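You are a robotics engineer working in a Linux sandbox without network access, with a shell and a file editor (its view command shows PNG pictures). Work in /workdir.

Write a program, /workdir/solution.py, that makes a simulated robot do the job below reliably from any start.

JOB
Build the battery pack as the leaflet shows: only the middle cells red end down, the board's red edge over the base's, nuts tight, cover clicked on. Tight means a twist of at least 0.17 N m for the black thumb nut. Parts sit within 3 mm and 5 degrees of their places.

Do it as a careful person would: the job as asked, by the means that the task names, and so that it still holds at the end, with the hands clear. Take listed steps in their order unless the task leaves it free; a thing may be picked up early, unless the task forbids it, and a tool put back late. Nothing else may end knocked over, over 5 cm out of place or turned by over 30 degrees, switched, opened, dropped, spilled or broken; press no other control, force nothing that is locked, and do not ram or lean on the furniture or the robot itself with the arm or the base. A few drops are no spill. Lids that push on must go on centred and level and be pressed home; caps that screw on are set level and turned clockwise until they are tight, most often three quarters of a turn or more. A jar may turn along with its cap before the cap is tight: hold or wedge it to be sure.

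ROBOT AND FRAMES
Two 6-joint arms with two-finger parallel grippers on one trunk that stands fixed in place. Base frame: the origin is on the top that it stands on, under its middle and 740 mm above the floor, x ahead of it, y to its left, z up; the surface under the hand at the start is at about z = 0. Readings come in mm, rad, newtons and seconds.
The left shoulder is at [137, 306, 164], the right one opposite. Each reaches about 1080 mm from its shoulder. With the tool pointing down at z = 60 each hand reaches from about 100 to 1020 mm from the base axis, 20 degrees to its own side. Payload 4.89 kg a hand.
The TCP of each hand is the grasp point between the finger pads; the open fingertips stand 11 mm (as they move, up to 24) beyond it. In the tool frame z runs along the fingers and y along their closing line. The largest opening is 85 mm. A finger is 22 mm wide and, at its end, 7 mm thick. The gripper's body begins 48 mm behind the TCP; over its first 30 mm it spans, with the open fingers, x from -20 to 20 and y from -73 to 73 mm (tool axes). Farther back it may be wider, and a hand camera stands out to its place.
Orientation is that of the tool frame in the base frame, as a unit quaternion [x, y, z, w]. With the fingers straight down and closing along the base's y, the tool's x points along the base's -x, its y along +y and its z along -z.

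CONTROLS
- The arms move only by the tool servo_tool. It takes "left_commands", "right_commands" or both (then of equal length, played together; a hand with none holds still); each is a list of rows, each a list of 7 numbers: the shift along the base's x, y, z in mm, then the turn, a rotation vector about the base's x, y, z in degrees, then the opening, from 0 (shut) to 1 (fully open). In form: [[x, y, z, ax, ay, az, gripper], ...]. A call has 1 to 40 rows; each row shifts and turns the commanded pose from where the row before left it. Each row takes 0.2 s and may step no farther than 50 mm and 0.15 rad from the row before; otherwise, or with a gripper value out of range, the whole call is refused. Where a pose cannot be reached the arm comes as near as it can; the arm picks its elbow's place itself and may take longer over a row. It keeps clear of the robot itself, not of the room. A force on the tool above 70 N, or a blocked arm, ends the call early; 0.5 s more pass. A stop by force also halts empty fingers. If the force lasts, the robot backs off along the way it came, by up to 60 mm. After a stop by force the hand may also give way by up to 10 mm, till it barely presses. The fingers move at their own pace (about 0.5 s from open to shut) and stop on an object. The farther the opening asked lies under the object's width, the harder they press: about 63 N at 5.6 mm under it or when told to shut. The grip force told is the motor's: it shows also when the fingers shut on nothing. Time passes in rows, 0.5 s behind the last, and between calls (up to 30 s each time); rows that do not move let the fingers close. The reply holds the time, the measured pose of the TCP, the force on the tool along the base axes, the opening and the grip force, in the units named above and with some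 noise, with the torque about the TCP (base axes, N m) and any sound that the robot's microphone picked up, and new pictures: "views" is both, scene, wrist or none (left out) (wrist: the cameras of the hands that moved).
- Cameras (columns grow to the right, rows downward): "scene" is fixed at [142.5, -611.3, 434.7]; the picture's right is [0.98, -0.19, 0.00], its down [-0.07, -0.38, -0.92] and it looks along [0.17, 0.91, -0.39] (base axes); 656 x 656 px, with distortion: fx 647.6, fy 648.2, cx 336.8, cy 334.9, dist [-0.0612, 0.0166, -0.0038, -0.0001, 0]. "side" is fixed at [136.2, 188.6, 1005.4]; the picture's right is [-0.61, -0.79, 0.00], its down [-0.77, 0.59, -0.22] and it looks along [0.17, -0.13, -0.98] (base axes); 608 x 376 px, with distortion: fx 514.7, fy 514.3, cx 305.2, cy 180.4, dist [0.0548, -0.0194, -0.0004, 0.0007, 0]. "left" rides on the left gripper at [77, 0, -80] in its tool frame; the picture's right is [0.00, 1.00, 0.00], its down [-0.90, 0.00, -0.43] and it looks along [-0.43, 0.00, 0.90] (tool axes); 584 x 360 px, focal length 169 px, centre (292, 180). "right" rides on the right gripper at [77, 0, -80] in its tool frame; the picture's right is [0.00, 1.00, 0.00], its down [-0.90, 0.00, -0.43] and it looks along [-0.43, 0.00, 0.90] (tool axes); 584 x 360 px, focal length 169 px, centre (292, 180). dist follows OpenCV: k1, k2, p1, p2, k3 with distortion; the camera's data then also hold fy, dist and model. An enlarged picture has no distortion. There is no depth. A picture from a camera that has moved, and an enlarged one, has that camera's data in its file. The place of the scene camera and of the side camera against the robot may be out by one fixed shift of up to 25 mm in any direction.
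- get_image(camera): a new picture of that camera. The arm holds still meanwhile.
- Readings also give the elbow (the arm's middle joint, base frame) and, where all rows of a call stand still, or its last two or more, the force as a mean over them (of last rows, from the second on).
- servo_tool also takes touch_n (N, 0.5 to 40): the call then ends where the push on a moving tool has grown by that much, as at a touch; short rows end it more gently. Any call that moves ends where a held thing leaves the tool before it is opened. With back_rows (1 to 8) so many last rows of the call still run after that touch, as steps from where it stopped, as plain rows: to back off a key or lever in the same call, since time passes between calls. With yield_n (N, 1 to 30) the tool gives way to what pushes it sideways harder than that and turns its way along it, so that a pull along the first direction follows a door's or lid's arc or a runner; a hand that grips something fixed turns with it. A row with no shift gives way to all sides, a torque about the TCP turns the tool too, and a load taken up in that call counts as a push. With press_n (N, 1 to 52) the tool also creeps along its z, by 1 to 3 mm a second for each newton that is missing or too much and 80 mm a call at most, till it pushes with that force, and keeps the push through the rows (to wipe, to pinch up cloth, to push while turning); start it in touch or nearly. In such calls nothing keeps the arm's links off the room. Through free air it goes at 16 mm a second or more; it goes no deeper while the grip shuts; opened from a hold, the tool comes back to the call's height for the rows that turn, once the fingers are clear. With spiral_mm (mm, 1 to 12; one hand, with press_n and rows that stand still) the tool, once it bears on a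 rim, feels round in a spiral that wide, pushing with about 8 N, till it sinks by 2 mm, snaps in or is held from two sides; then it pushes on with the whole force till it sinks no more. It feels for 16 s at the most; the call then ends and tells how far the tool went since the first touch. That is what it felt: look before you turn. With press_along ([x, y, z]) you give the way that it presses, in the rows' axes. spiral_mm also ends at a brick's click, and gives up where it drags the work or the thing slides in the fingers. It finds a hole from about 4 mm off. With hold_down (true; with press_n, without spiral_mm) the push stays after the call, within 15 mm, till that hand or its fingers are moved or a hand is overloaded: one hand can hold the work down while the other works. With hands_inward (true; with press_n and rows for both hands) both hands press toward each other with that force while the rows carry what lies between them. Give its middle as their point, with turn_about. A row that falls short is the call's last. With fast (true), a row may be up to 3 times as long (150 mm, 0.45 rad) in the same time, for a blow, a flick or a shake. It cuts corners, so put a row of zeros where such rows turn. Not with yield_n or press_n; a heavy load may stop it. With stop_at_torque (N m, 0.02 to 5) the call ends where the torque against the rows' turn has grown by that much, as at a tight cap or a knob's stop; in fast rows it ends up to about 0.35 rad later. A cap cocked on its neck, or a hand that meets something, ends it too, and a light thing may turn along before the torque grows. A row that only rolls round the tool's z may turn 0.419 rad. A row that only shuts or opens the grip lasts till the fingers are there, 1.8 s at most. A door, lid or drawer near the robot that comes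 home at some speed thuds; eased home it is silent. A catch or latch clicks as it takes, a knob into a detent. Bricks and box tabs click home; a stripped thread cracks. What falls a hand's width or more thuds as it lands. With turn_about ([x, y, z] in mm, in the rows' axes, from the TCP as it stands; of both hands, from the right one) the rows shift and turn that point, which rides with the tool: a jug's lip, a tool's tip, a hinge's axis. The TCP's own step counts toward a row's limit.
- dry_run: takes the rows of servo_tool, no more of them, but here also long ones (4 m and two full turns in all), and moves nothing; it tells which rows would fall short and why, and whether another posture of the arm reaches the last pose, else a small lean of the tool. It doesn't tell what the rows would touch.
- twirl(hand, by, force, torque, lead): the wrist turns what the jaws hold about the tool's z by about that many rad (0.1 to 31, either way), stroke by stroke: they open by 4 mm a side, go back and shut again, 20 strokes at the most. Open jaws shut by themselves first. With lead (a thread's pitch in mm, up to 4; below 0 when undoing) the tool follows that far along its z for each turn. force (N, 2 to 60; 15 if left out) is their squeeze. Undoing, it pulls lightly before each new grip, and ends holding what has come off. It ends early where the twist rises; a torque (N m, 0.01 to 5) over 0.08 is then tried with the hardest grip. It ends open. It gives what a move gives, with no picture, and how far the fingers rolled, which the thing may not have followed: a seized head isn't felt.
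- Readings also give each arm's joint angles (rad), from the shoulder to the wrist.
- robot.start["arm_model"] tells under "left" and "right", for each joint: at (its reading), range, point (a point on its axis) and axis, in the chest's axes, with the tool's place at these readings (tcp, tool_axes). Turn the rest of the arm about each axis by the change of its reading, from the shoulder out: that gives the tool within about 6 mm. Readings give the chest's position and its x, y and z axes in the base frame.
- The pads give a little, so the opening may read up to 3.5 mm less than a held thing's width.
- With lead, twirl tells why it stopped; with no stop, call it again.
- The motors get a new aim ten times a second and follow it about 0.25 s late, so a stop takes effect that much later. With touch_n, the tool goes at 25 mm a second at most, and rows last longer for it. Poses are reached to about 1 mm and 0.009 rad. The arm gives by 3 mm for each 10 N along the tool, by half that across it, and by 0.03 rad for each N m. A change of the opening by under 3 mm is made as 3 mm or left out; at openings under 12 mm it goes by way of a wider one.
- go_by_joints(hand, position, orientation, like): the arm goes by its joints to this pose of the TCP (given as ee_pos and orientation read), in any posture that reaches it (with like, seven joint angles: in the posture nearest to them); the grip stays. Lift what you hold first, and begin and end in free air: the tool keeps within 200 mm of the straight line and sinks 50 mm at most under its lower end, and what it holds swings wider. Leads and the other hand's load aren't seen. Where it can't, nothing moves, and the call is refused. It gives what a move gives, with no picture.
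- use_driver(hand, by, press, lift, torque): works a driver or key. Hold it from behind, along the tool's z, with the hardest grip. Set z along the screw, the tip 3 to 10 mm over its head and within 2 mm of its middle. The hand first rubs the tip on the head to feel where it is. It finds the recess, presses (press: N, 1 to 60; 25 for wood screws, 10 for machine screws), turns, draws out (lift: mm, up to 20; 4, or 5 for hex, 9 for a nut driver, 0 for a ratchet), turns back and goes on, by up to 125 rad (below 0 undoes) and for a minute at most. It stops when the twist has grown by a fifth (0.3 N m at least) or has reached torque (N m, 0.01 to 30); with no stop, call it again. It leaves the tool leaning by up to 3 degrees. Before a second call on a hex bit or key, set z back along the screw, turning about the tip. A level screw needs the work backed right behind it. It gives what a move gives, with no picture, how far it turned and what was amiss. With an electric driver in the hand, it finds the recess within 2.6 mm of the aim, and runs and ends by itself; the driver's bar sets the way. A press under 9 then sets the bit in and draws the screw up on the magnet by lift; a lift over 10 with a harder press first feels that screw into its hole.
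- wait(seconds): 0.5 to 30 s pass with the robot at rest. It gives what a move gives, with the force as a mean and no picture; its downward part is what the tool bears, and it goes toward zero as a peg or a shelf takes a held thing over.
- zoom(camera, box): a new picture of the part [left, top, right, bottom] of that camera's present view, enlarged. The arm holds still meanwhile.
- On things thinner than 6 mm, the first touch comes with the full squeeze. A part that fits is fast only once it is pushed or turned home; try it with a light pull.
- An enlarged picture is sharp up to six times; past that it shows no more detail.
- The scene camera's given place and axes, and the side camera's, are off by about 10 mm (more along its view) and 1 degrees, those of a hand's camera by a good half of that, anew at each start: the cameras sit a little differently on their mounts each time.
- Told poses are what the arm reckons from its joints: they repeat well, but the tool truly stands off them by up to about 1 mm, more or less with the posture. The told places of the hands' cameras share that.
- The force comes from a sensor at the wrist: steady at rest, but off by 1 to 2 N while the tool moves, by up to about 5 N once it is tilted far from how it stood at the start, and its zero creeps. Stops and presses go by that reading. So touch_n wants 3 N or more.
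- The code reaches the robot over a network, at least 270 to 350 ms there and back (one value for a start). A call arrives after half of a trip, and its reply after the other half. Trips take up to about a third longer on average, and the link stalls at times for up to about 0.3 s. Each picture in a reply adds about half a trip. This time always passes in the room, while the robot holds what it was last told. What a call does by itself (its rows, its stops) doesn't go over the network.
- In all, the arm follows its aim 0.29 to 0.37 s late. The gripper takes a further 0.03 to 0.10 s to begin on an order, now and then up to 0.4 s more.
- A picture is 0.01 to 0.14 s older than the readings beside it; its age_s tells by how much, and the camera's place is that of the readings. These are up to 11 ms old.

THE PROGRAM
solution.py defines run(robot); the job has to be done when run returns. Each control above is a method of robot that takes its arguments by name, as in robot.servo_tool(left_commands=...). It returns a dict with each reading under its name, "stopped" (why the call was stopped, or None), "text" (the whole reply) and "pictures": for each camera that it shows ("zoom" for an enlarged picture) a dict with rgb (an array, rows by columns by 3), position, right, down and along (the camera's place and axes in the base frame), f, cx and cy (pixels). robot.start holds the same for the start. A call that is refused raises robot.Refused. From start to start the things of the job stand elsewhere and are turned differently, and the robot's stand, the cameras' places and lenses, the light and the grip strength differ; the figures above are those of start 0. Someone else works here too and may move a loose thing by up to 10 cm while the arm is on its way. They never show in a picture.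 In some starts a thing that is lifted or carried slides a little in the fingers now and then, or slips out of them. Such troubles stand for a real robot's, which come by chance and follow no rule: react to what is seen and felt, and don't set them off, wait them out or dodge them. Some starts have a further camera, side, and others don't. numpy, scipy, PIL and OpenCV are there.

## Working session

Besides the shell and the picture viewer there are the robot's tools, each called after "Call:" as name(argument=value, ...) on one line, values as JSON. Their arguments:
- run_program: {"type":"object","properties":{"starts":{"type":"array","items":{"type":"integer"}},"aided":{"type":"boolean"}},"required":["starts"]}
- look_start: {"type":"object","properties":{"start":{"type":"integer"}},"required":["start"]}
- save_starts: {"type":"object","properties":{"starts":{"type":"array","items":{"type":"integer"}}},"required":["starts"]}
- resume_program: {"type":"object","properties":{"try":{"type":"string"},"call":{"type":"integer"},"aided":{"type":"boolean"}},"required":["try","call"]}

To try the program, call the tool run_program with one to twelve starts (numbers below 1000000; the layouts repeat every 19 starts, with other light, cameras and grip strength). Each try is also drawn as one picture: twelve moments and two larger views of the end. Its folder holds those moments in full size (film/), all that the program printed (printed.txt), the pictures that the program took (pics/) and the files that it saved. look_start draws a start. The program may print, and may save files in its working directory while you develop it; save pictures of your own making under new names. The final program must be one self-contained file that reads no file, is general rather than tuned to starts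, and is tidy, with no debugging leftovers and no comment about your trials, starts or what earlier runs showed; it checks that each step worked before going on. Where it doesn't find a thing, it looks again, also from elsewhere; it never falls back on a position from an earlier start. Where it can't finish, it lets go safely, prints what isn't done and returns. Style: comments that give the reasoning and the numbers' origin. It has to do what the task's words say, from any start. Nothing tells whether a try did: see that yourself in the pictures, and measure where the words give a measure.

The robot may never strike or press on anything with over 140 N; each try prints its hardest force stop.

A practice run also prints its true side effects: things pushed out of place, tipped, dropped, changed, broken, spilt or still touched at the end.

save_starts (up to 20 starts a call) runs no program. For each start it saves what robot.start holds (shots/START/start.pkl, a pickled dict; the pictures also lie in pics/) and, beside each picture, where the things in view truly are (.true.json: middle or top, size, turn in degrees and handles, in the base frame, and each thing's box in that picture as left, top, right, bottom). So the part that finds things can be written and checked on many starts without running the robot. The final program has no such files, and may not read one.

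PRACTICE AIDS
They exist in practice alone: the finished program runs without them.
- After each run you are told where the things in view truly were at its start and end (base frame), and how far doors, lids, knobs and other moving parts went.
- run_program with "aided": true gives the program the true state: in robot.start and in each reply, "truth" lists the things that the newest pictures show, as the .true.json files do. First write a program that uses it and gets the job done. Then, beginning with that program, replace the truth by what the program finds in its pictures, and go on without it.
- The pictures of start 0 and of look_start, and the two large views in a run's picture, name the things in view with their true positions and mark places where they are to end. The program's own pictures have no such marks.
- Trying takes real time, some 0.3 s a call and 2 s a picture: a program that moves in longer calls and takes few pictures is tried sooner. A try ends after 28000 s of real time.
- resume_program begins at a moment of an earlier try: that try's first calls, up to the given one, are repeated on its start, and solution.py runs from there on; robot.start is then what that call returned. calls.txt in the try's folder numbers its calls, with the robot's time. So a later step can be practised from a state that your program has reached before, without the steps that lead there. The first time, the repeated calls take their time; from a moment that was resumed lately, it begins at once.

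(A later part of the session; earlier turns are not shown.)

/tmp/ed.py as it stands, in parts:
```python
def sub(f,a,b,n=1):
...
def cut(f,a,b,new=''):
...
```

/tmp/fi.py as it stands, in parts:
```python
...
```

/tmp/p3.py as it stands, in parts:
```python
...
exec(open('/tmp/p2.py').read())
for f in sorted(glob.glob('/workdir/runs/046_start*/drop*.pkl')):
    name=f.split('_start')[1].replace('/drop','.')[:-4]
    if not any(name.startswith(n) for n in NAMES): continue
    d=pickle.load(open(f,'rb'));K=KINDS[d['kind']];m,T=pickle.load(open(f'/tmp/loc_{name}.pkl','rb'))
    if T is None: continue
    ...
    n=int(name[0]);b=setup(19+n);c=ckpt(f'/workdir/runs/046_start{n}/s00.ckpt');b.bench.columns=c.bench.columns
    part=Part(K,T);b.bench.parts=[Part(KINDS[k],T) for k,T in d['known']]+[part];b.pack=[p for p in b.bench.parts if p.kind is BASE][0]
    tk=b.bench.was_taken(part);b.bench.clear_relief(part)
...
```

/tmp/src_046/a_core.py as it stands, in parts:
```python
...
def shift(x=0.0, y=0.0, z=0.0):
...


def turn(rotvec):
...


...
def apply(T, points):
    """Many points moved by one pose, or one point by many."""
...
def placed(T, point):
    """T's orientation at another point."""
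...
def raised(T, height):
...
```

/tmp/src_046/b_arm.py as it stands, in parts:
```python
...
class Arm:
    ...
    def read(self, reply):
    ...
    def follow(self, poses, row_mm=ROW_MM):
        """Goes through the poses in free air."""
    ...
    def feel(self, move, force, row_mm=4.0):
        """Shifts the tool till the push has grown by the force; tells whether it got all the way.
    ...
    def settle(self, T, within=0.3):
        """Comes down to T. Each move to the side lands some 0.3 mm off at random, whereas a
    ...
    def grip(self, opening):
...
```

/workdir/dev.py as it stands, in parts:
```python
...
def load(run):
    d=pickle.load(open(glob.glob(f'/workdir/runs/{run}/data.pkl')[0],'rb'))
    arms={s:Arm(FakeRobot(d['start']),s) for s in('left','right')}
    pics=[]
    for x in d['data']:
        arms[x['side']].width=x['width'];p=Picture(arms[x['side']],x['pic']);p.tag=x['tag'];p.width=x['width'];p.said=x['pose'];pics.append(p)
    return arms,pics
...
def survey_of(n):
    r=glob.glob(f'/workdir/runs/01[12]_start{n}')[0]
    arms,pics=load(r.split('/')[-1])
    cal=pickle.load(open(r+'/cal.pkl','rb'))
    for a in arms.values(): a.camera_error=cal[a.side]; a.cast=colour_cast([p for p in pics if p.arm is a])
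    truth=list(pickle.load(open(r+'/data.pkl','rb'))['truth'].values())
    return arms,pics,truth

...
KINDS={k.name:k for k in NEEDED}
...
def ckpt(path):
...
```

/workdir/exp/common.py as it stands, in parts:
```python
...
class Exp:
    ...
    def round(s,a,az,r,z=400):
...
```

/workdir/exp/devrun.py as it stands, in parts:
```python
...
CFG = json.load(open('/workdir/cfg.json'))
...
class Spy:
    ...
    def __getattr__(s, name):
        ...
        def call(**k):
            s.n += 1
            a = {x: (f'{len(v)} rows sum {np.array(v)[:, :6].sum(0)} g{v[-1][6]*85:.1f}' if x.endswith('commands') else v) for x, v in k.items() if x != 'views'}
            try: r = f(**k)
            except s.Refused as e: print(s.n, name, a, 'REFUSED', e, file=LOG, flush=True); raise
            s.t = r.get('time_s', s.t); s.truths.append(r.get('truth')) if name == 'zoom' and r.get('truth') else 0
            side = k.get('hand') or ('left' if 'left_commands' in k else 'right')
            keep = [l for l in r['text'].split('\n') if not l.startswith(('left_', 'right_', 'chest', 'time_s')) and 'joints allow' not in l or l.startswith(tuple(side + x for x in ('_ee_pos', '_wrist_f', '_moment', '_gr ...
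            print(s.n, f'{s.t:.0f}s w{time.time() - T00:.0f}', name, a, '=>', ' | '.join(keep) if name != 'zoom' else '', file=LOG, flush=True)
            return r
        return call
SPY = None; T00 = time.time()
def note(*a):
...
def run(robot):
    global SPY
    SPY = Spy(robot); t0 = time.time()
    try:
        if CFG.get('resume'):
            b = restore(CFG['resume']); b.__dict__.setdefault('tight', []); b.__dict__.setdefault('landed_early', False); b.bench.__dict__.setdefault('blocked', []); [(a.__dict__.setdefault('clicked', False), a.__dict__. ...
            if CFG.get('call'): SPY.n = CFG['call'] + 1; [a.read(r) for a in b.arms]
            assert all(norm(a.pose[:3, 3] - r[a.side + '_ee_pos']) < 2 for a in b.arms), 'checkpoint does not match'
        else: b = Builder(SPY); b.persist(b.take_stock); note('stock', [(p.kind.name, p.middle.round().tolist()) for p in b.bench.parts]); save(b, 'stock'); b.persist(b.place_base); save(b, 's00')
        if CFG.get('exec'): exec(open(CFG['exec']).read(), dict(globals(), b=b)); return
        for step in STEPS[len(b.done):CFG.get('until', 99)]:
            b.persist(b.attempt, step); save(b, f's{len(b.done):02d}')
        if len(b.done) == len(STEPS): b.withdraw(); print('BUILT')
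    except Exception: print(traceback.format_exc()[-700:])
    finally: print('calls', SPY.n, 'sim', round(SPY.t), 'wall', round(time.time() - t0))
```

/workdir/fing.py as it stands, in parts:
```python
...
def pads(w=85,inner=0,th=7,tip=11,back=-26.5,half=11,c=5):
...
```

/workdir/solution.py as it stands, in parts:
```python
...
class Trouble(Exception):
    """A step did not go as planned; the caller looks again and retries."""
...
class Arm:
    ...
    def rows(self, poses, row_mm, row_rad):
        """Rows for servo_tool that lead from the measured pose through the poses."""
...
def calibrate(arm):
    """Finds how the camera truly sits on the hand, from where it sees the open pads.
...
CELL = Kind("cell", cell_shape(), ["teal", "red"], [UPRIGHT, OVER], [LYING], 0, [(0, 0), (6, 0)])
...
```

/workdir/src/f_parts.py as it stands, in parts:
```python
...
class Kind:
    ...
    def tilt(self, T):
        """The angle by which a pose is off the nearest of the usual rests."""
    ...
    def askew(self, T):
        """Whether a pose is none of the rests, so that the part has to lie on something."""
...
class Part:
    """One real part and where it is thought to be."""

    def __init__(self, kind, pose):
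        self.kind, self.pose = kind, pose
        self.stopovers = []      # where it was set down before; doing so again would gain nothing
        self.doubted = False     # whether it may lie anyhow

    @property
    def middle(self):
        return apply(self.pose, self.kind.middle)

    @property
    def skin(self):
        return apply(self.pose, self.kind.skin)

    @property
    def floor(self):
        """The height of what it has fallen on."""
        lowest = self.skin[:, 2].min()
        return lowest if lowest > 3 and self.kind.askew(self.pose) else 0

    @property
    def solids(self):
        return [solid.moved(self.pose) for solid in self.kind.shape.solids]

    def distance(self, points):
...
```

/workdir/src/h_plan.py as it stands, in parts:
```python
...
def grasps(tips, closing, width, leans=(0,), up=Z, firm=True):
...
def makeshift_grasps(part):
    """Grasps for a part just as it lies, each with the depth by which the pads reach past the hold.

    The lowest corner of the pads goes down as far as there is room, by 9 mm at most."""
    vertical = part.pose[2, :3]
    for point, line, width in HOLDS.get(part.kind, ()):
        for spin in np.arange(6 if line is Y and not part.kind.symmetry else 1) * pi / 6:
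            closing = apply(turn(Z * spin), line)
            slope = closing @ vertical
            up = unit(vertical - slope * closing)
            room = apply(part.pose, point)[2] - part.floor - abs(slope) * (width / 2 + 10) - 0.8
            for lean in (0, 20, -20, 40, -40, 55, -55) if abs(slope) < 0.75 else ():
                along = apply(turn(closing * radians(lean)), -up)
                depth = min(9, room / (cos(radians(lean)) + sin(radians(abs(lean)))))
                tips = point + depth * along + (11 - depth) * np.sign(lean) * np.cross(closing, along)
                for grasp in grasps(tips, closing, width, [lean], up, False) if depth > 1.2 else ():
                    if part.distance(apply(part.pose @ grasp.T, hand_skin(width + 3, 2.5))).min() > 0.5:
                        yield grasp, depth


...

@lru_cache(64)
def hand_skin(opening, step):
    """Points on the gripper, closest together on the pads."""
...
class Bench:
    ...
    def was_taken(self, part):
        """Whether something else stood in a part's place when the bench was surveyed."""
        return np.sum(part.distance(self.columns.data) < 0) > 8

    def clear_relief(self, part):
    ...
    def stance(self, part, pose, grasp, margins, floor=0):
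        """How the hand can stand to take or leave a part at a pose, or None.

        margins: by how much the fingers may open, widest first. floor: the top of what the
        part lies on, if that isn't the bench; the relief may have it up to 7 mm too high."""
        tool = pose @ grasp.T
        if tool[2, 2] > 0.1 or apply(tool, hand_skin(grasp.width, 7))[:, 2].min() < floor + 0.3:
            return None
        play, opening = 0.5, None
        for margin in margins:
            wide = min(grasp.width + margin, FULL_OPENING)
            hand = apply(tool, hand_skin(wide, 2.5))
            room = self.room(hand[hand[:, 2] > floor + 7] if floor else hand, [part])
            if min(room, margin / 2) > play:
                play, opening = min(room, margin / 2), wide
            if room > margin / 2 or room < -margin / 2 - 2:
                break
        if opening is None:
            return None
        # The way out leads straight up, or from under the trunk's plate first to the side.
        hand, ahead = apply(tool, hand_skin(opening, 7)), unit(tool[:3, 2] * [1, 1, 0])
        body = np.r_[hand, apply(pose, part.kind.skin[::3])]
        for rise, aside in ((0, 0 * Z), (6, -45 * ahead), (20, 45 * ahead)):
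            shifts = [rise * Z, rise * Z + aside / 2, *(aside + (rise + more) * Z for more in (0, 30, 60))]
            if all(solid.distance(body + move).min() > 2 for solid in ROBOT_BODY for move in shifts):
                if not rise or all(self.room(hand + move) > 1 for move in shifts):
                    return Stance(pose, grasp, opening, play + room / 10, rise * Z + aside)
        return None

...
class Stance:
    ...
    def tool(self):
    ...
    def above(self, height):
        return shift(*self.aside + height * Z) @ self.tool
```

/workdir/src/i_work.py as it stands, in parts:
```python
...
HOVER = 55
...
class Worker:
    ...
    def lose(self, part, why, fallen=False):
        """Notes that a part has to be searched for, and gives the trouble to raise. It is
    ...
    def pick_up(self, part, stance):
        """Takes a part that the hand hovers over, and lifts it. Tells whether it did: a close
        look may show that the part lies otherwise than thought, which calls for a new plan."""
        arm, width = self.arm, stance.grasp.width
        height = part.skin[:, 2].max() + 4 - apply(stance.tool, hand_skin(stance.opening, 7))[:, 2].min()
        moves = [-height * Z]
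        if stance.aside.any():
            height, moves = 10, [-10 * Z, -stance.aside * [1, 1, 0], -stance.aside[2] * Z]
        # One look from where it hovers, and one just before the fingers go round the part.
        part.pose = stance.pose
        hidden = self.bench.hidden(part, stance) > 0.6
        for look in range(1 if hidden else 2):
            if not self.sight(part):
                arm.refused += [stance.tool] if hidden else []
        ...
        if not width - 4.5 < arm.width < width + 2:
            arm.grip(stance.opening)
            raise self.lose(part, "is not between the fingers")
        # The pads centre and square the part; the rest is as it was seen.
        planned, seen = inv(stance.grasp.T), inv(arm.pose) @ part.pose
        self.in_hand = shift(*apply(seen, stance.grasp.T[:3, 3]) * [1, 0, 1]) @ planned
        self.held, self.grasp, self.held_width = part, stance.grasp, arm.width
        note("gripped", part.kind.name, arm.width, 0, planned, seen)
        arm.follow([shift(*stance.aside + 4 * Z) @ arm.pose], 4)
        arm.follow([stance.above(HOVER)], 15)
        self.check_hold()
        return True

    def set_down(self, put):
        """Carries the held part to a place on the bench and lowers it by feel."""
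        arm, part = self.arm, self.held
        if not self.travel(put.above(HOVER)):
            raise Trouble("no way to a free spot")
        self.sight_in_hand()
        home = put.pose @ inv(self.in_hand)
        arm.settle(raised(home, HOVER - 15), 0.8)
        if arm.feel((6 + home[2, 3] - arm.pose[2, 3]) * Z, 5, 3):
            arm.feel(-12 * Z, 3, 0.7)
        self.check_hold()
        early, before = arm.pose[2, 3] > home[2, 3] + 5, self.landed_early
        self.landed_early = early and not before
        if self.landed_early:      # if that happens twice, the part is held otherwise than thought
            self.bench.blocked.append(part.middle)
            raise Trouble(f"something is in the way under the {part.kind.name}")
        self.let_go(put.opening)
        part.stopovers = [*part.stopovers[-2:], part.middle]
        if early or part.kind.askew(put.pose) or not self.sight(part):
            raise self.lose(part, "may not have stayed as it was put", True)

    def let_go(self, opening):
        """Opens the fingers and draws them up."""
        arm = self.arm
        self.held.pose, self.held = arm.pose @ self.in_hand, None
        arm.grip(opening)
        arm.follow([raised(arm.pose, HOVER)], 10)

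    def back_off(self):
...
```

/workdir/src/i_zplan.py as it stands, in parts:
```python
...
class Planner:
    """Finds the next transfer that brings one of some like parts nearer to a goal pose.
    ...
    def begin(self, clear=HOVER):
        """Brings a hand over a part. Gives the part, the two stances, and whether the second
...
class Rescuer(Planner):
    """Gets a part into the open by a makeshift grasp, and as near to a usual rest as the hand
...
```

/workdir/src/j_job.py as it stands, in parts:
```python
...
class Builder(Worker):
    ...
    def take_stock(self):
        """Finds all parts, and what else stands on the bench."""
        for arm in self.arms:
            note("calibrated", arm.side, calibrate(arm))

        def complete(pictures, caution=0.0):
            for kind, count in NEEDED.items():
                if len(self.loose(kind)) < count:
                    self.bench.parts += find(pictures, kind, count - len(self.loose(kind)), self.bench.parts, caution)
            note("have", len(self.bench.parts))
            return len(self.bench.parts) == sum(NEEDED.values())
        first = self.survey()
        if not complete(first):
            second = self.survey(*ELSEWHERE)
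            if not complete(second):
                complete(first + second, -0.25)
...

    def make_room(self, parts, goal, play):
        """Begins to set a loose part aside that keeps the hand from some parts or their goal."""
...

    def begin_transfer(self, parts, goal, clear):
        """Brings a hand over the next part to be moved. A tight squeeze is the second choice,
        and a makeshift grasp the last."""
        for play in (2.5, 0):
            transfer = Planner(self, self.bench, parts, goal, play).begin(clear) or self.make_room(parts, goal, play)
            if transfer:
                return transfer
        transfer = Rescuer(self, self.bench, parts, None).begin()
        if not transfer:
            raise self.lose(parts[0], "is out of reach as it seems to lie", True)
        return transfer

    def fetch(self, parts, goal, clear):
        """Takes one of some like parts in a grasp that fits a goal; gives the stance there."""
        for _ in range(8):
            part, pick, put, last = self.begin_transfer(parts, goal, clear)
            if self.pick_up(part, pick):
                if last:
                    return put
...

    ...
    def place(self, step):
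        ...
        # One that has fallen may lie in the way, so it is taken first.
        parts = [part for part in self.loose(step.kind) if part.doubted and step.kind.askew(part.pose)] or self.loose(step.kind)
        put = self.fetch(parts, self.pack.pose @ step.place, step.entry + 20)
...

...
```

View /tmp/v1.png

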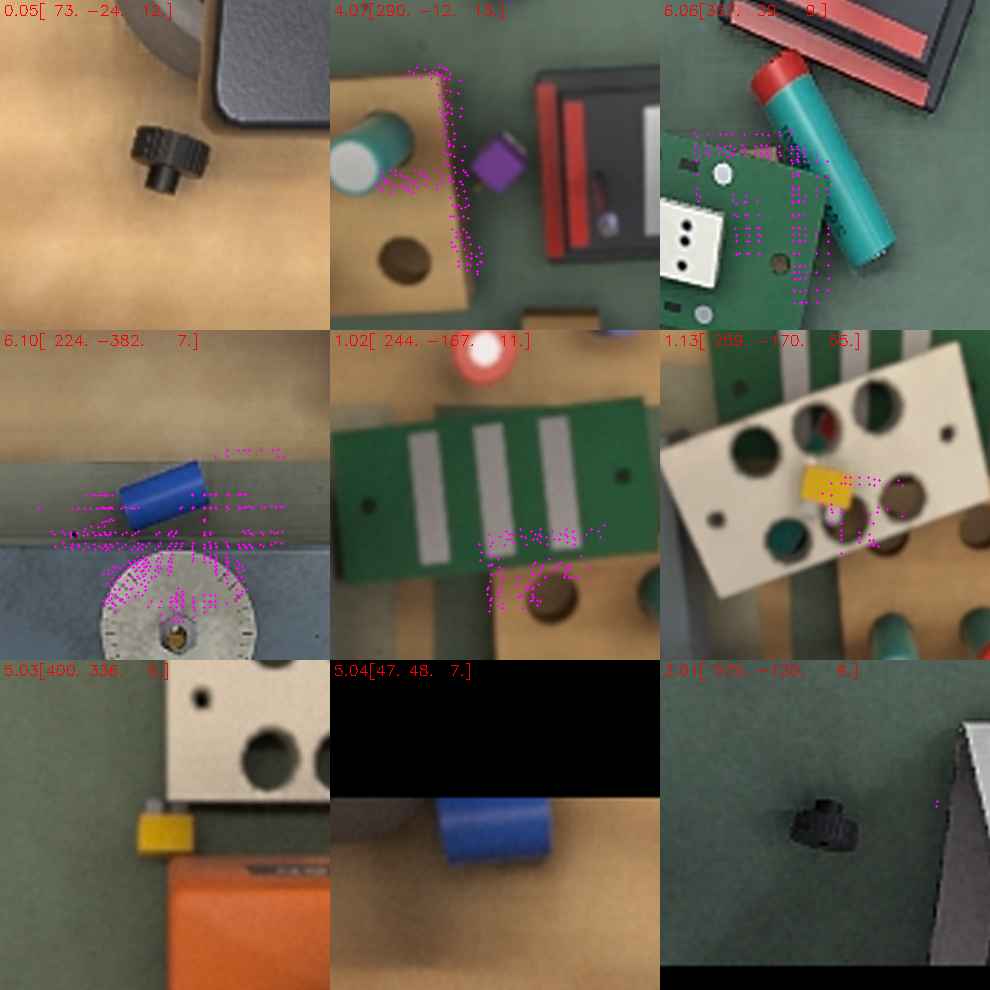

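```bash
cd /workdir && export OMP_NUM_THREADS=1 && cat > /tmp/a.py <<'EOF'
exec(open('/tmp/ed.py').read())
sub('f_parts.py','''    @property
    def floor(self):
        """The height of what it has fallen on."""
        lowest = self.skin[:, 2].min()
        return lowest if lowest > 3 and self.kind.askew(self.pose) else 0
''','''    @property
    def fallen(self):
        return self.doubted and (self.kind.askew(self.pose) or self.kind.tilt(self.pose) > 0.4)

    @property
    def floor(self):
        """The height of what it has fallen on."""
        lowest = self.skin[:, 2].min() if self.fallen else 0
        return lowest * (lowest > 3)
''')
sub('j_job.py','if part.doubted and step.kind.askew(part.pose)]','if part.fallen]')
sub('h_plan.py','''        return np.sum(part.distance(self.columns.data) < 0) > 8
''','''        outline = part.skin[part.skin[:, 2] > part.middle[2]]
        return np.mean(self.columns.query(outline)[0] < 5) > 0.7
''')
sub('h_plan.py','''        return shift(*self.aside + height * Z) @ self.tool
''','''        return shift(*self.aside + height * way_up(self.tool)) @ self.tool
''')
sub('h_plan.py','''@lru_cache(64)
def hand_skin''','''def way_up(tool):
    """The shift that raises a hand by 1 mm within the plane of its pads."""
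    closing = tool[:3, 1]
    return (Z - closing[2] * closing) / max(0.4, 1 - closing[2] ** 2)


@lru_cache(64)
def hand_skin''')
sub('h_plan.py','''        if tool[2, 2] > 0.1 or apply(''','''        if tool[2, 2] > 0.1 or abs(tool[2, 1]) > 0.77 or apply(''')
sub('h_plan.py','''max(0.4, 1 - closing[2] ** 2)''','''(1 - closing[2] ** 2)''')
sub('h_plan.py',''' if abs(slope) < 0.75 else ():''',''' if abs(slope) < 0.9 else ():''')
sub('i_work.py','''moves = [-height * Z]''','''moves = [-height * way_up(stance.tool)]''')
sub('i_work.py','''shift(*stance.aside + 4 * Z) @ arm.pose''','''shift(*stance.aside + 4 * way_up(arm.pose)) @ arm.pose''')
sub('i_work.py','''        arm.grip(opening)
        arm.follow([raised(arm.pose, HOVER)], 10)
''','''        arm.grip(opening)
        arm.follow([shift(*HOVER * way_up(arm.pose)) @ arm.pose], 10)
''')
sub('i_work.py','''    def set_down(self, put):''','''    def rake(self, part, start, end):
        """Draws a part along under the shut fingertips, which grip better than the bench does."""
        self.arm.settle(start.above(8), 0.8)
        self.arm.feel(-20 * Z, 3, 0.8)
        self.arm.feel(end.tool[:3, 3] - start.tool[:3, 3] - 0.5 * Z, 8, 2)
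        raise self.lose(part, "had to be drawn out of a corner", True)

    def set_down(self, put):''')
open('/workdir/src/i_zplan.py','a').write('''class Raker(Planner):
    """Finds how to draw a part out of a corner where the fingers can't get round it."""

    def pairs(self, stops):
        found, shares = [], (0.15, 0.3, 0.6, 1)
        for part in self.parts:
            back = inv(placed(part.pose, 0 * Z))
            near = part.skin[norm((part.skin - part.middle)[:, :2], axis=1) < 12]
            top, ways = np.r_[part.middle[:2], near[:, 2].max()], []
            for move in (apply(turn(Z * yaw), 35 * X) for yaw in np.arange(16) * pi / 8):
                rooms = [self.bench.room(part.skin + share * move, [part]) for share in (0, *shares)]
                ways += [(sum(rooms), move)] * bool(min(rooms) > rooms[0] - 2)
            for yaw, lean in itertools.product(np.arange(12) * pi / 6, (0, 25, 50)):
                tips = apply(inv(part.pose), top + 11 * sin(radians(lean)) * Z)
                for grasp in grasps(tips, apply(back @ turn(Z * yaw), Y), 0, [lean], apply(back, Z), False):
                    start = self.bench.stance(part, part.pose, grasp, [2])
                    for room, move in ways if start and not start.aside.any() else ():
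                        along = [self.bench.stance(part, shift(*share * move) @ part.pose, grasp, [2]) for share in shares[1:]]
                        found += [(room - lean / 10, part, start, along[-1], None)] * all(along)
        return [pair[1:] for pair in sorted(found, key=lambda pair: -pair[0])]


''')
cut('j_job.py','''    def begin_transfer''','''    def fetch(''','''    def begin_transfer(self, parts, goal, clear):
        """Brings a hand over the next part to be moved, by the least risky means that will do."""
        fallen = [part for part in parts if part.fallen]
        for play in (2.5, 0):
            transfer = (Planner(self, self.bench, parts, goal, play).begin(clear)
                        or fallen and Rescuer(self, self.bench, fallen, None, play).begin() or self.make_room(parts, goal, play))
            if transfer:
                return transfer
        transfer = Rescuer(self, self.bench, parts, None).begin() or Raker(self, self.bench, parts[:1], None).begin()
        if not transfer:
            raise self.lose(parts[0], "is out of reach as it seems to lie", True)
        return transfer

''')
sub('j_job.py','''            if self.pick_up(part, pick):
                if last:''','''            if not pick.grasp.width:
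                self.rake(part, pick, put)
            elif self.pick_up(part, pick):
                if last:''')
s=open('/tmp/p3.py').read().replace("part=Part(K,T);","part=Part(K,T);part.doubted=True;")
open('/tmp/p3.py','w').write(s)
EOF
python - < /tmp/a.py; (D="0.05 4.07 6.06 6.10 2.01 0.04 4.06 4.14" timeout 570 python - < /tmp/p3.py > /tmp/o0 2>&1 &  D="1.02 1.13 5.03 5.04 5.01 3.00 3.06 5.05" timeout 570 python - < /tmp/p3.py > /tmp/o1 2>&1; wait); cat /tmp/o0 /tmp/o1 | tail -80
```

```text
0.04 spacer 90  Mw15l0p3>t30 w15l0p12=>GOAL 2s x9
0.05 nut 90  FAIL 1s x0
2.01 nut 47  Mw25l0p7>t0 w25l0p12=>GOAL 4s x9
4.06 cell 90  Mw18l40p3>t0 w18l45p12>t90 w18l60p8>t0 w18l0p12=>GOAL 29s x73
4.07 module 90  Mw0l0p1>t90 Mw0l0p1>t90 Mw21l20p4>t30 w26l45p12=>GOAL 9s x20
4.14 cell 90  Mw65l0p1>t55 w18l60p12>t0 w18l0p12=>GOAL 14s x18
6.06 cell 90  FAIL 7s x0
6.10 spacer 90  FAIL 4s x9
1.02 board 154  FAIL 1s x0
1.13 fuse 9  Mw0l0p1>t9 FAIL 33s x5
3.00 module 89  Mw26l40p1>t29 Mw26l20p12>t0 Mw26l20p12>t0 w26l135p11>t90 314s x52
3.06 cell 90  holw58l0p6>t0 w18l60p11>t0 w18l0p12=>GOAL 11s x25
5.01 nut 180  Mw25l0p12>t120 Mw16l40p12>t55 Mw25l0p11>t0 w25l0p12=>GOAL 3s x19
5.03 fuse 28  FAIL 3s x0
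5.04 spacer 90  Mw0l50p2>t90 w15l45p12>t0 w15l0p10=>GOAL 8s x18
5.05 nut 42  covw14l25p12>t0 holw58l0p11>t0 w25l35p12>t0 w25l0p12=>GOAL 19s x68
```

```bash
cd /workdir && export OMP_NUM_THREADS=1 && python - <<'EOF'
exec(open('/tmp/ed.py').read())
sub('i_zplan.py','bool(min(rooms) > rooms[0] - 2)','bool(min(rooms) > min(0, rooms[0]) - 2)')
EOF
(D="6.06 6.10 0.05" timeout 570 python - < /tmp/p3.py > /tmp/o0 2>&1 &  D="1.02 5.03" timeout 570 python - < /tmp/p3.py > /tmp/o1 2>&1; wait); cat /tmp/o0 /tmp/o1 | tail -80
cat > /tmp/a.py <<'EOF'
exec(open('dev.py').read())
# was_taken on true drops, and on decoys
vals=[]
for f in sorted(glob.glob('/workdir/runs/046_start*/drop*.pkl')):
    name=f.split('_start')[1].replace('/drop','.')[:-4];m,T=pickle.load(open(f'/tmp/loc_{name}.pkl','rb'))
    if T is None: continue
    d=pickle.load(open(f,'rb'));c=ckpt(f'/workdir/runs/046_start{name[0]}/s00.ckpt');part=Part(KINDS[d['kind']],T)
    o=part.skin[part.skin[:, 2] > part.middle[2]];vals.append(round(np.mean(c.bench.columns.query(o)[0]<5),2))
print(sorted(vals)[-12:])
names=set()
for n in range(19,38):
    r=glob.glob(f'/workdir/runs/01[12]_start{n}')[0];t=list(pickle.load(open(r+'/data.pkl','rb'))['truth'].values())
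    names|={x['name'] for x in t}
print(names)
EOF
python - < /tmp/a.py
```

```text
0.05 nut 90  FAIL 1s x0
6.06 cell 90  FAIL 6s x0
6.10 spacer 90  FAIL 6s x12
1.02 board 154  Mw0l0p2>t154 Mw0l0p1>t180 Mw0l0p2>t180 Mw58l40p6>t70 52s x121
5.03 fuse 28  FAIL 3s x0
[np.float64(0.09), np.float64(0.1), np.float64(0.11), np.float64(0.12), np.float64(0.17), np.float64(0.22), np.float64(0.28), np.float64(0.32), np.float64(0.34), np.float64(0.37), np.float64(0.46), np.float64(0.52)]
{'leaflet', 'green contact board', 'orange pack cover', 'board rest', 'blue spacer', 'fuse block', 'radio chassis', 'teal cell', 'yellow blade fuse', 'cell holder', 'battery pack base', 'orange relay', 'purple balance module', 'burnt relay', 'black thumb nut'}
```

```bash
cd /workdir && export OMP_NUM_THREADS=1 && sed -i 's/< 5) > 0.7$/< 5) > 0.6/' src/h_plan.py && ( (L="0 2 4 6 8 10 12 14 16 18" python - < /tmp/p2.py; L="19 21 23 25 27 29 31 33 35" python - < /tmp/fi.py) > /tmp/o0 2>&1 &  (L="1 3 5 7 9 11 13 15 17" python - < /tmp/p2.py; L="20 22 24 26 28 30 32 34 36 37" python - < /tmp/fi.py) > /tmp/o1 2>&1; wait); cat /tmp/o0 /tmp/o1 | sed -E 's/\(r[0-9.]+\)//g; s/ (ho|ce|sp|bo|nu)( (ho|ce|sp|bo|nu))+ / .. /g' | cut -c1-260
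```

```text
Still running in the background as job /tmp/bash_jobs.1000/5bece76a37cc (pid 9147).
```

```bash
cd /workdir && python - <<'EOF'
exec(open('/tmp/ed.py').read())
s=open('exp/devrun.py').read()
s=s.replace('''            s.n += 1
''','''            s.n += 1
            if CFG.get('drop') and name == 'servo_tool' and B and B[0].held and B[0].held is not B[0].pack and len(k) == 2 and len(B[0].done) not in DROPPED:
                key = [x for x in k if x.endswith('commands')][0]; rows = [list(r) for r in k[key]]
                if 5 <= len(rows) <= 34 and RNG.random() < CFG['drop'] * (0.5 if B[0].held.kind is CELL else 1):
                    i = int(RNG.integers(0, len(rows) - 3)); DROPPED.append(len(B[0].done))
                    for r in rows[i:i + 3]: r[6] = min(1.0, r[6] + 20 / 85)
                    k[key] = rows + [[0.] * 6 + [rows[-1][6]]] * 6; note('INJECTED', B[0].held.kind.name); print('injected', B[0].held.kind.name)
''',1)
s=s.replace("SPY = None;","B = []; DROPPED = []; RNG = np.random.default_rng(); SPY = None;")
s=s.replace("        if CFG.get('exec')","        B.append(b)\n        if CFG.get('exec')")
s=s.replace("[p.__dict__.setdefault('stopovers', []) for","[(p.__dict__.setdefault('stopovers', []), p.__dict__.setdefault('doubted', False)) for")
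open('exp/devrun.py','w').write(s)
open('build.py','w').write('''import sys,glob,re
src=''.join(open(f).read() for f in sorted(glob.glob('/workdir/src/*.py')))
for extra in sys.argv[1:]: src+='\\n\\n'+open(extra).read()
if not sys.argv[1:]: src=re.sub(r'(?m)^ *note\\(.*\\n','',src); assert 'note(' not in src
compile(src,'solution.py','exec')
open('/workdir/solution.py','w').write(src.rstrip()+'\\n')
''')
EOF
grep -n "def calibrate" -A32 src/e_fit.py; cat src/i_zzwrench.py
```

```text
205:def calibrate(arm):
206-    """Finds how the camera truly sits on the hand, from where it sees the open pads.
207-
208-    Its told place is off by some 6 mm and 0.6 degrees along each axis, far more than the
209-    parts' play. Returns the share of the pads' edges that were met."""
210-    pads, steps = open_pads(), np.arange(-24, 24.1, 1.5)
211-    arm.camera_error = np.eye(4)
212-    wide = zoom(arm, [0, 0, *PICTURE_SIZE])
213-    wide.fingers = []
214-    offsets = lattice(steps, steps, steps)
215-    support = np.concatenate([edge_support(wide, pads, wide.tool, some) for some in np.array_split(offsets, 4)])
216-    T = shift(*offsets[support.argmax()]) @ wide.tool
217-    prior = Prior(wide.tool, [6] * 3, [0.6] * 3)
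218-    T, _ = fit([wide], pads, Prior(wide.tool, [6] * 3, [0.05] * 3), (1.5, 1), T=T)
219-    points = pads.edges[:, 0]
220-    close = [zoom_on(arm, apply(T, points[s * points[:, 1] > 0])) for s in (-1, 1)]
221-    for picture in close:
222-        picture.fingers, picture.told = [], wide.told      # the camera rides with the pads
223-    T, share = shaken_fit(close, pads, prior, (0.8, 0.5, 0.3, 0.3), [0.6] * 3 + [0.015] * 3, 60, T=T)
224-    arm.camera_error = inv(wide.told) @ wide.tool @ inv(T) @ wide.told
225-    return share
226-
227-
# ---------------------------------------------------------------------------------------
# Turning a nut
# ---------------------------------------------------------------------------------------

# The job asks for 0.17 N m, and the reading is good to 0.02.
TIGHT, TIGHT_ENOUGH = 0.26, 0.21
PITCH, THREAD = 0.8, 4.8      # an M5 nut that is set on its stud has six turns to go
# The knurled rim grips like an octagon: 23 mm across its flats and 25 across its corners.
FLAT, NUT_OPENING = pi / 4, 32


class Wrench:
    """A hand that stands round a nut, with its fingertips at a level 2 mm over the sockets."""

    def __init__(self, arm, level):
        self.arm, self.level = arm, level
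        self.idle = 0      # what the twist reads with open fingers

    def roll_range(self, has_room):
        """The angles between which the wrist can roll where it stands."""
        arm, hand, ends = self.arm, hand_skin(NUT_OPENING, 7), []
        for limit in arm.limits[5] + [0.1, -0.1]:
            angles = list(itertools.takewhile(lambda angle: has_room(apply(arm.pose @ turn(Z * angle), hand)),
                                              np.linspace(0, limit - arm.roll, 30)))
            while angles and not arm.clear_of_robot([arm.pose @ turn(Z * angle) for angle in angles[::-5][::-1]]):
                angles = angles[:-2]
            ends.append(arm.roll + (angles[-1] if angles else 0))
        if ends[1] - ends[0] < 1.2 * FLAT:
            raise GiveUp("the wrist has no room to turn the nut")
        return ends

    def rise(self):
        return self.arm.pose[2, 3] - self.level[2]

    def stand(self, rise):
        """Centres the open hand, and sets it upright so far over its level."""
        arm = self.arm
        arm.follow([placed(swing(arm.pose[:3, 2], -Z) @ arm.pose, self.level + rise * Z)])

    def take_anew(self, low, depth):
        """Lets go, rolls back to the first flats after the angle low, and grips so far under the
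        level. A grip beside the flats would itself turn the nut, or the pack with it."""
        arm = self.arm
        flats = arm.roll + FLAT / 2 * (arm.width > 24.2)
        back = low + (flats - low) % FLAT - arm.roll
        arm.relax()
        arm.grip(NUT_OPENING)
        self.stand(0.5)
        if not arm.send(arm.rolls(back) + arm.still(1), stop_at_torque=0.12):
            raise Trouble("the fingers met something by the nut")
        for _ in range(4):
            self.stand(0)
            if depth or -0.6 < self.rise() < 0.4:
                break
        if depth and not arm.feel(-(depth + self.rise()) * Z, 5, 1):
            raise Trouble("the fingers met something by the nut")
        self.idle = arm.moment[2]
        arm.grip(16)

    def holds(self):
        return self.arm.width > 21

    def run_down(self, low, high, height):
        """Turns the nut down from a height to near its seat, in strokes as long as the wrist allows.

        These sweep over a socket, so the fingers have ever less of the rim as the nut sinks.
        For the last third of a turn that would be too little."""
        arm, left = self.arm, 2 * pi * (min(height, THREAD) / PITCH - 0.35)
        while left > 2 * FLAT:
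            self.take_anew(low, 0)
            stroke = min(left, high - arm.roll)
            free = self.holds() and arm.push(8, arm.rolls(stroke) + arm.still(1), stop_at_torque=0.11)
            left -= stroke
            note("stroke", free, left / 2 / pi, arm.pose[:3, 3] - self.level, arm.width, arm.force, arm.moment)
            if not free or not self.holds():
                return

    def make_tight(self, low, high, seat):
        """Tightens the nut in short strokes with a deep grip, for which the fingers have to stay
        within 27 degrees of the pack's cross line. A push keeps the pack from turning along."""
        arm = self.arm
        across = arm.roll + atan2(-seat[:3, 1] @ arm.pose[:3, 0], seat[:3, 1] @ arm.pose[:3, 1]) + pi * np.arange(-3, 4)
        spans = np.clip(across[:, None] + np.radians([-27, 27]), low, high)
        low, high = max(spans, key=lambda span: np.ptp(span) - 0.01 * abs(span[0] - arm.roll))
        if high - low < 1.15 * FLAT:
            raise GiveUp("the wrist has no room to tighten the nut")
        twists = [0.1]
        for _ in range(20):
            self.take_anew(low, 4.5)
            if not self.holds():
                raise Trouble("the nut is not between the fingers")
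            # On its seat the twist grows by 0.2 N m a radian. It is read at rest after each bit,
            # and a single high reading may be a snag.
            while arm.roll < high - 0.06 and self.rise() > -6.5:
                bit = max(0.12, (TIGHT - max(twists[-2:])) / 0.35)
                arm.push(20, arm.rolls(min(bit, high - arm.roll), max(0.1, bit / 3)) + arm.still(3))
                twists.append(arm.moment[2] - self.idle)
                note("bit", twists[-1], arm.roll - low, arm.pose[:3, 3] - self.level, arm.width, arm.force)
                if sum(twist > TIGHT_ENOUGH for twist in twists) >= (2 if max(twists[-2:]) > TIGHT else 5):
                    return
        raise Trouble("the nut does not get tight")
```

```bash
cat /tmp/bash_jobs.1000/5bece76a37cc/stdout | sed -E 's/\[[0-9]+s\]//g; s/x[0-9]+//g; s/RELAY-/R/g' | cut -c1-190
```

```text
0 53s  ho ce ce .. Rnut20(p11.5)@390,190 nu fu55 Rmod90(p11.5)@347,270 mo45 >l co
2 51s  ho ce ce .. fu35 mo45 co
4 67s  ho ce ce .. >l .. Rfus108(p11.1)@293,264 >r Rfus90(p11.5)@293,264 fu55 >l Rmod130(p11.5)@150,-147 mo45 co
6 73s Rbas0(p11.5)@263,64  ho ce .. Rcel45(p11.5)@150,-170 ce .. Rfus90(p3.1)@276,260 fu35 Rcov0(p11.5)@310,250 Rmod90(p6.7)@144,234 >l mo55 co
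8 52s  ho ce ce .. Rhol25(p11.5)@150,190 ho .. fu55 Rmod90(p2.6)@144,186 mo45 co
10 48s  ho ce ce .. fu55(p3.5) mo45 co
12 56s  ho ce .. Rcel45(p11.1)@220,270 ce .. Rcov0(p11.5)@400,180 >l fu35 >r Rmod130(p3.2)@426,-134 mo55 co
14 50s  ho ce ce .. Rnut20(p6.9)@150,180 nu fu45 mo45 co
16 60s  ho ce ce .. Rhol25(p6.7)@160,240 ho .. fu55 Rmod90(p11.3)@150,237 mo55 co
18 58s  ho ce ce .. nu(p3.4) Rfus108(p8.3)@346,217 fu45 mo45 co
19 17 [] 20
21 17 [] 16
23 17 [] 17
25 17 [('cover', np.float64(3.1))] 23
27 17 [] 14
29 16 [('fuse', 999)] 14
31 17 [] 12
33 17 [('cover', np.float64(2.4))] 14
35 17 [] 15
1 56s Rbas0(p11.5)@236,112  ho ce ce .. fu35 Rmod45(p10.2)@316,276 >l mo35 co
3 49s  ho ce ce .. fu35 mo45 co
5 78s  Rhol25(p11.3)@150,-60 ho ce ce .. Rcov25(p11.5)@160,-30 ho .. >l fu35(p2.7) Rcov0(p11.5)@330,270 Rmod90(p11.5)@160,57 >r mo45 co
7 86s Rbas0(p8.5)@180,34  ho ce ce .. fu35 Rmod108(p9.8)@160,237 >l mo45 Rcov75(p11.5)@290,140 co
9 51s  ho ce .. sp(p1.0) .. Rnut20(p11.5)@310,270 nu fu55 Rmod90(p11.2)@336,196 mo55(p2.9) co
11 84s  ho ce ce .. Rhol25(p3.2)@150,130 ho .. fu45 >l Rmod135(p11.5)@420,80 Rmod135(p11.5)@400,263 mo55 Rcov75(p8.9)@430,-60 co
13 52s Rbas0(p11.5)@257,63  ho ce ce .. nu(p3.3) fu55 >l mo45 co
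15 52s  ho ce .. Rnut20(p7.5)@300,270 nu Rfus90(p11.5)@336,197 fu45 Rmod108(p9.3)@300,277 mo45 co
17 59s Rbas0(p11.5)@273,54  ho ce .. Rfus90(p11.5)@147,206 fu45 >l mo55 co
20 17 [('cover', np.float64(4.7)), ('module', np.float64(6.8))] 22
22 16 [('cover', np.float64(2.1)), ('holder', np.float64(3.9)), ('cell', np.float64(42.1))] 18
24 17 [('module', 'turn', 3.13)] 17
26 17 [] 19
28 17 [('module', 'turn', 3.14)] 15
30 17 [] 15
32 17 [('fuse', np.float64(2.1))] 14
34 17 [] 12
36 17 [('cell', np.float64(4.8)), ('spacer', np.float64(3.6)), ('module', np.float64(2.8))] 21
37 17 [] 13
```

```bash
cd /workdir && python - <<'EOF'
exec(open('/tmp/ed.py').read())
sub('j_job.py','''            note("calibrated", arm.side, calibrate(arm))
''','''            if calibrate(arm) < 0.6:
                raise Trouble(f"the {arm.side} camera does not show its fingers clearly")
''')
EOF
echo '{"keep":1,"drop":0.07}' > cfg.json; python build.py && grep -c . solution.py && python build.py exp/devrun.py; df -h /workdir | tail -1
```

```text
2338
/dev/vda        252G   14G   68G  17% /
```

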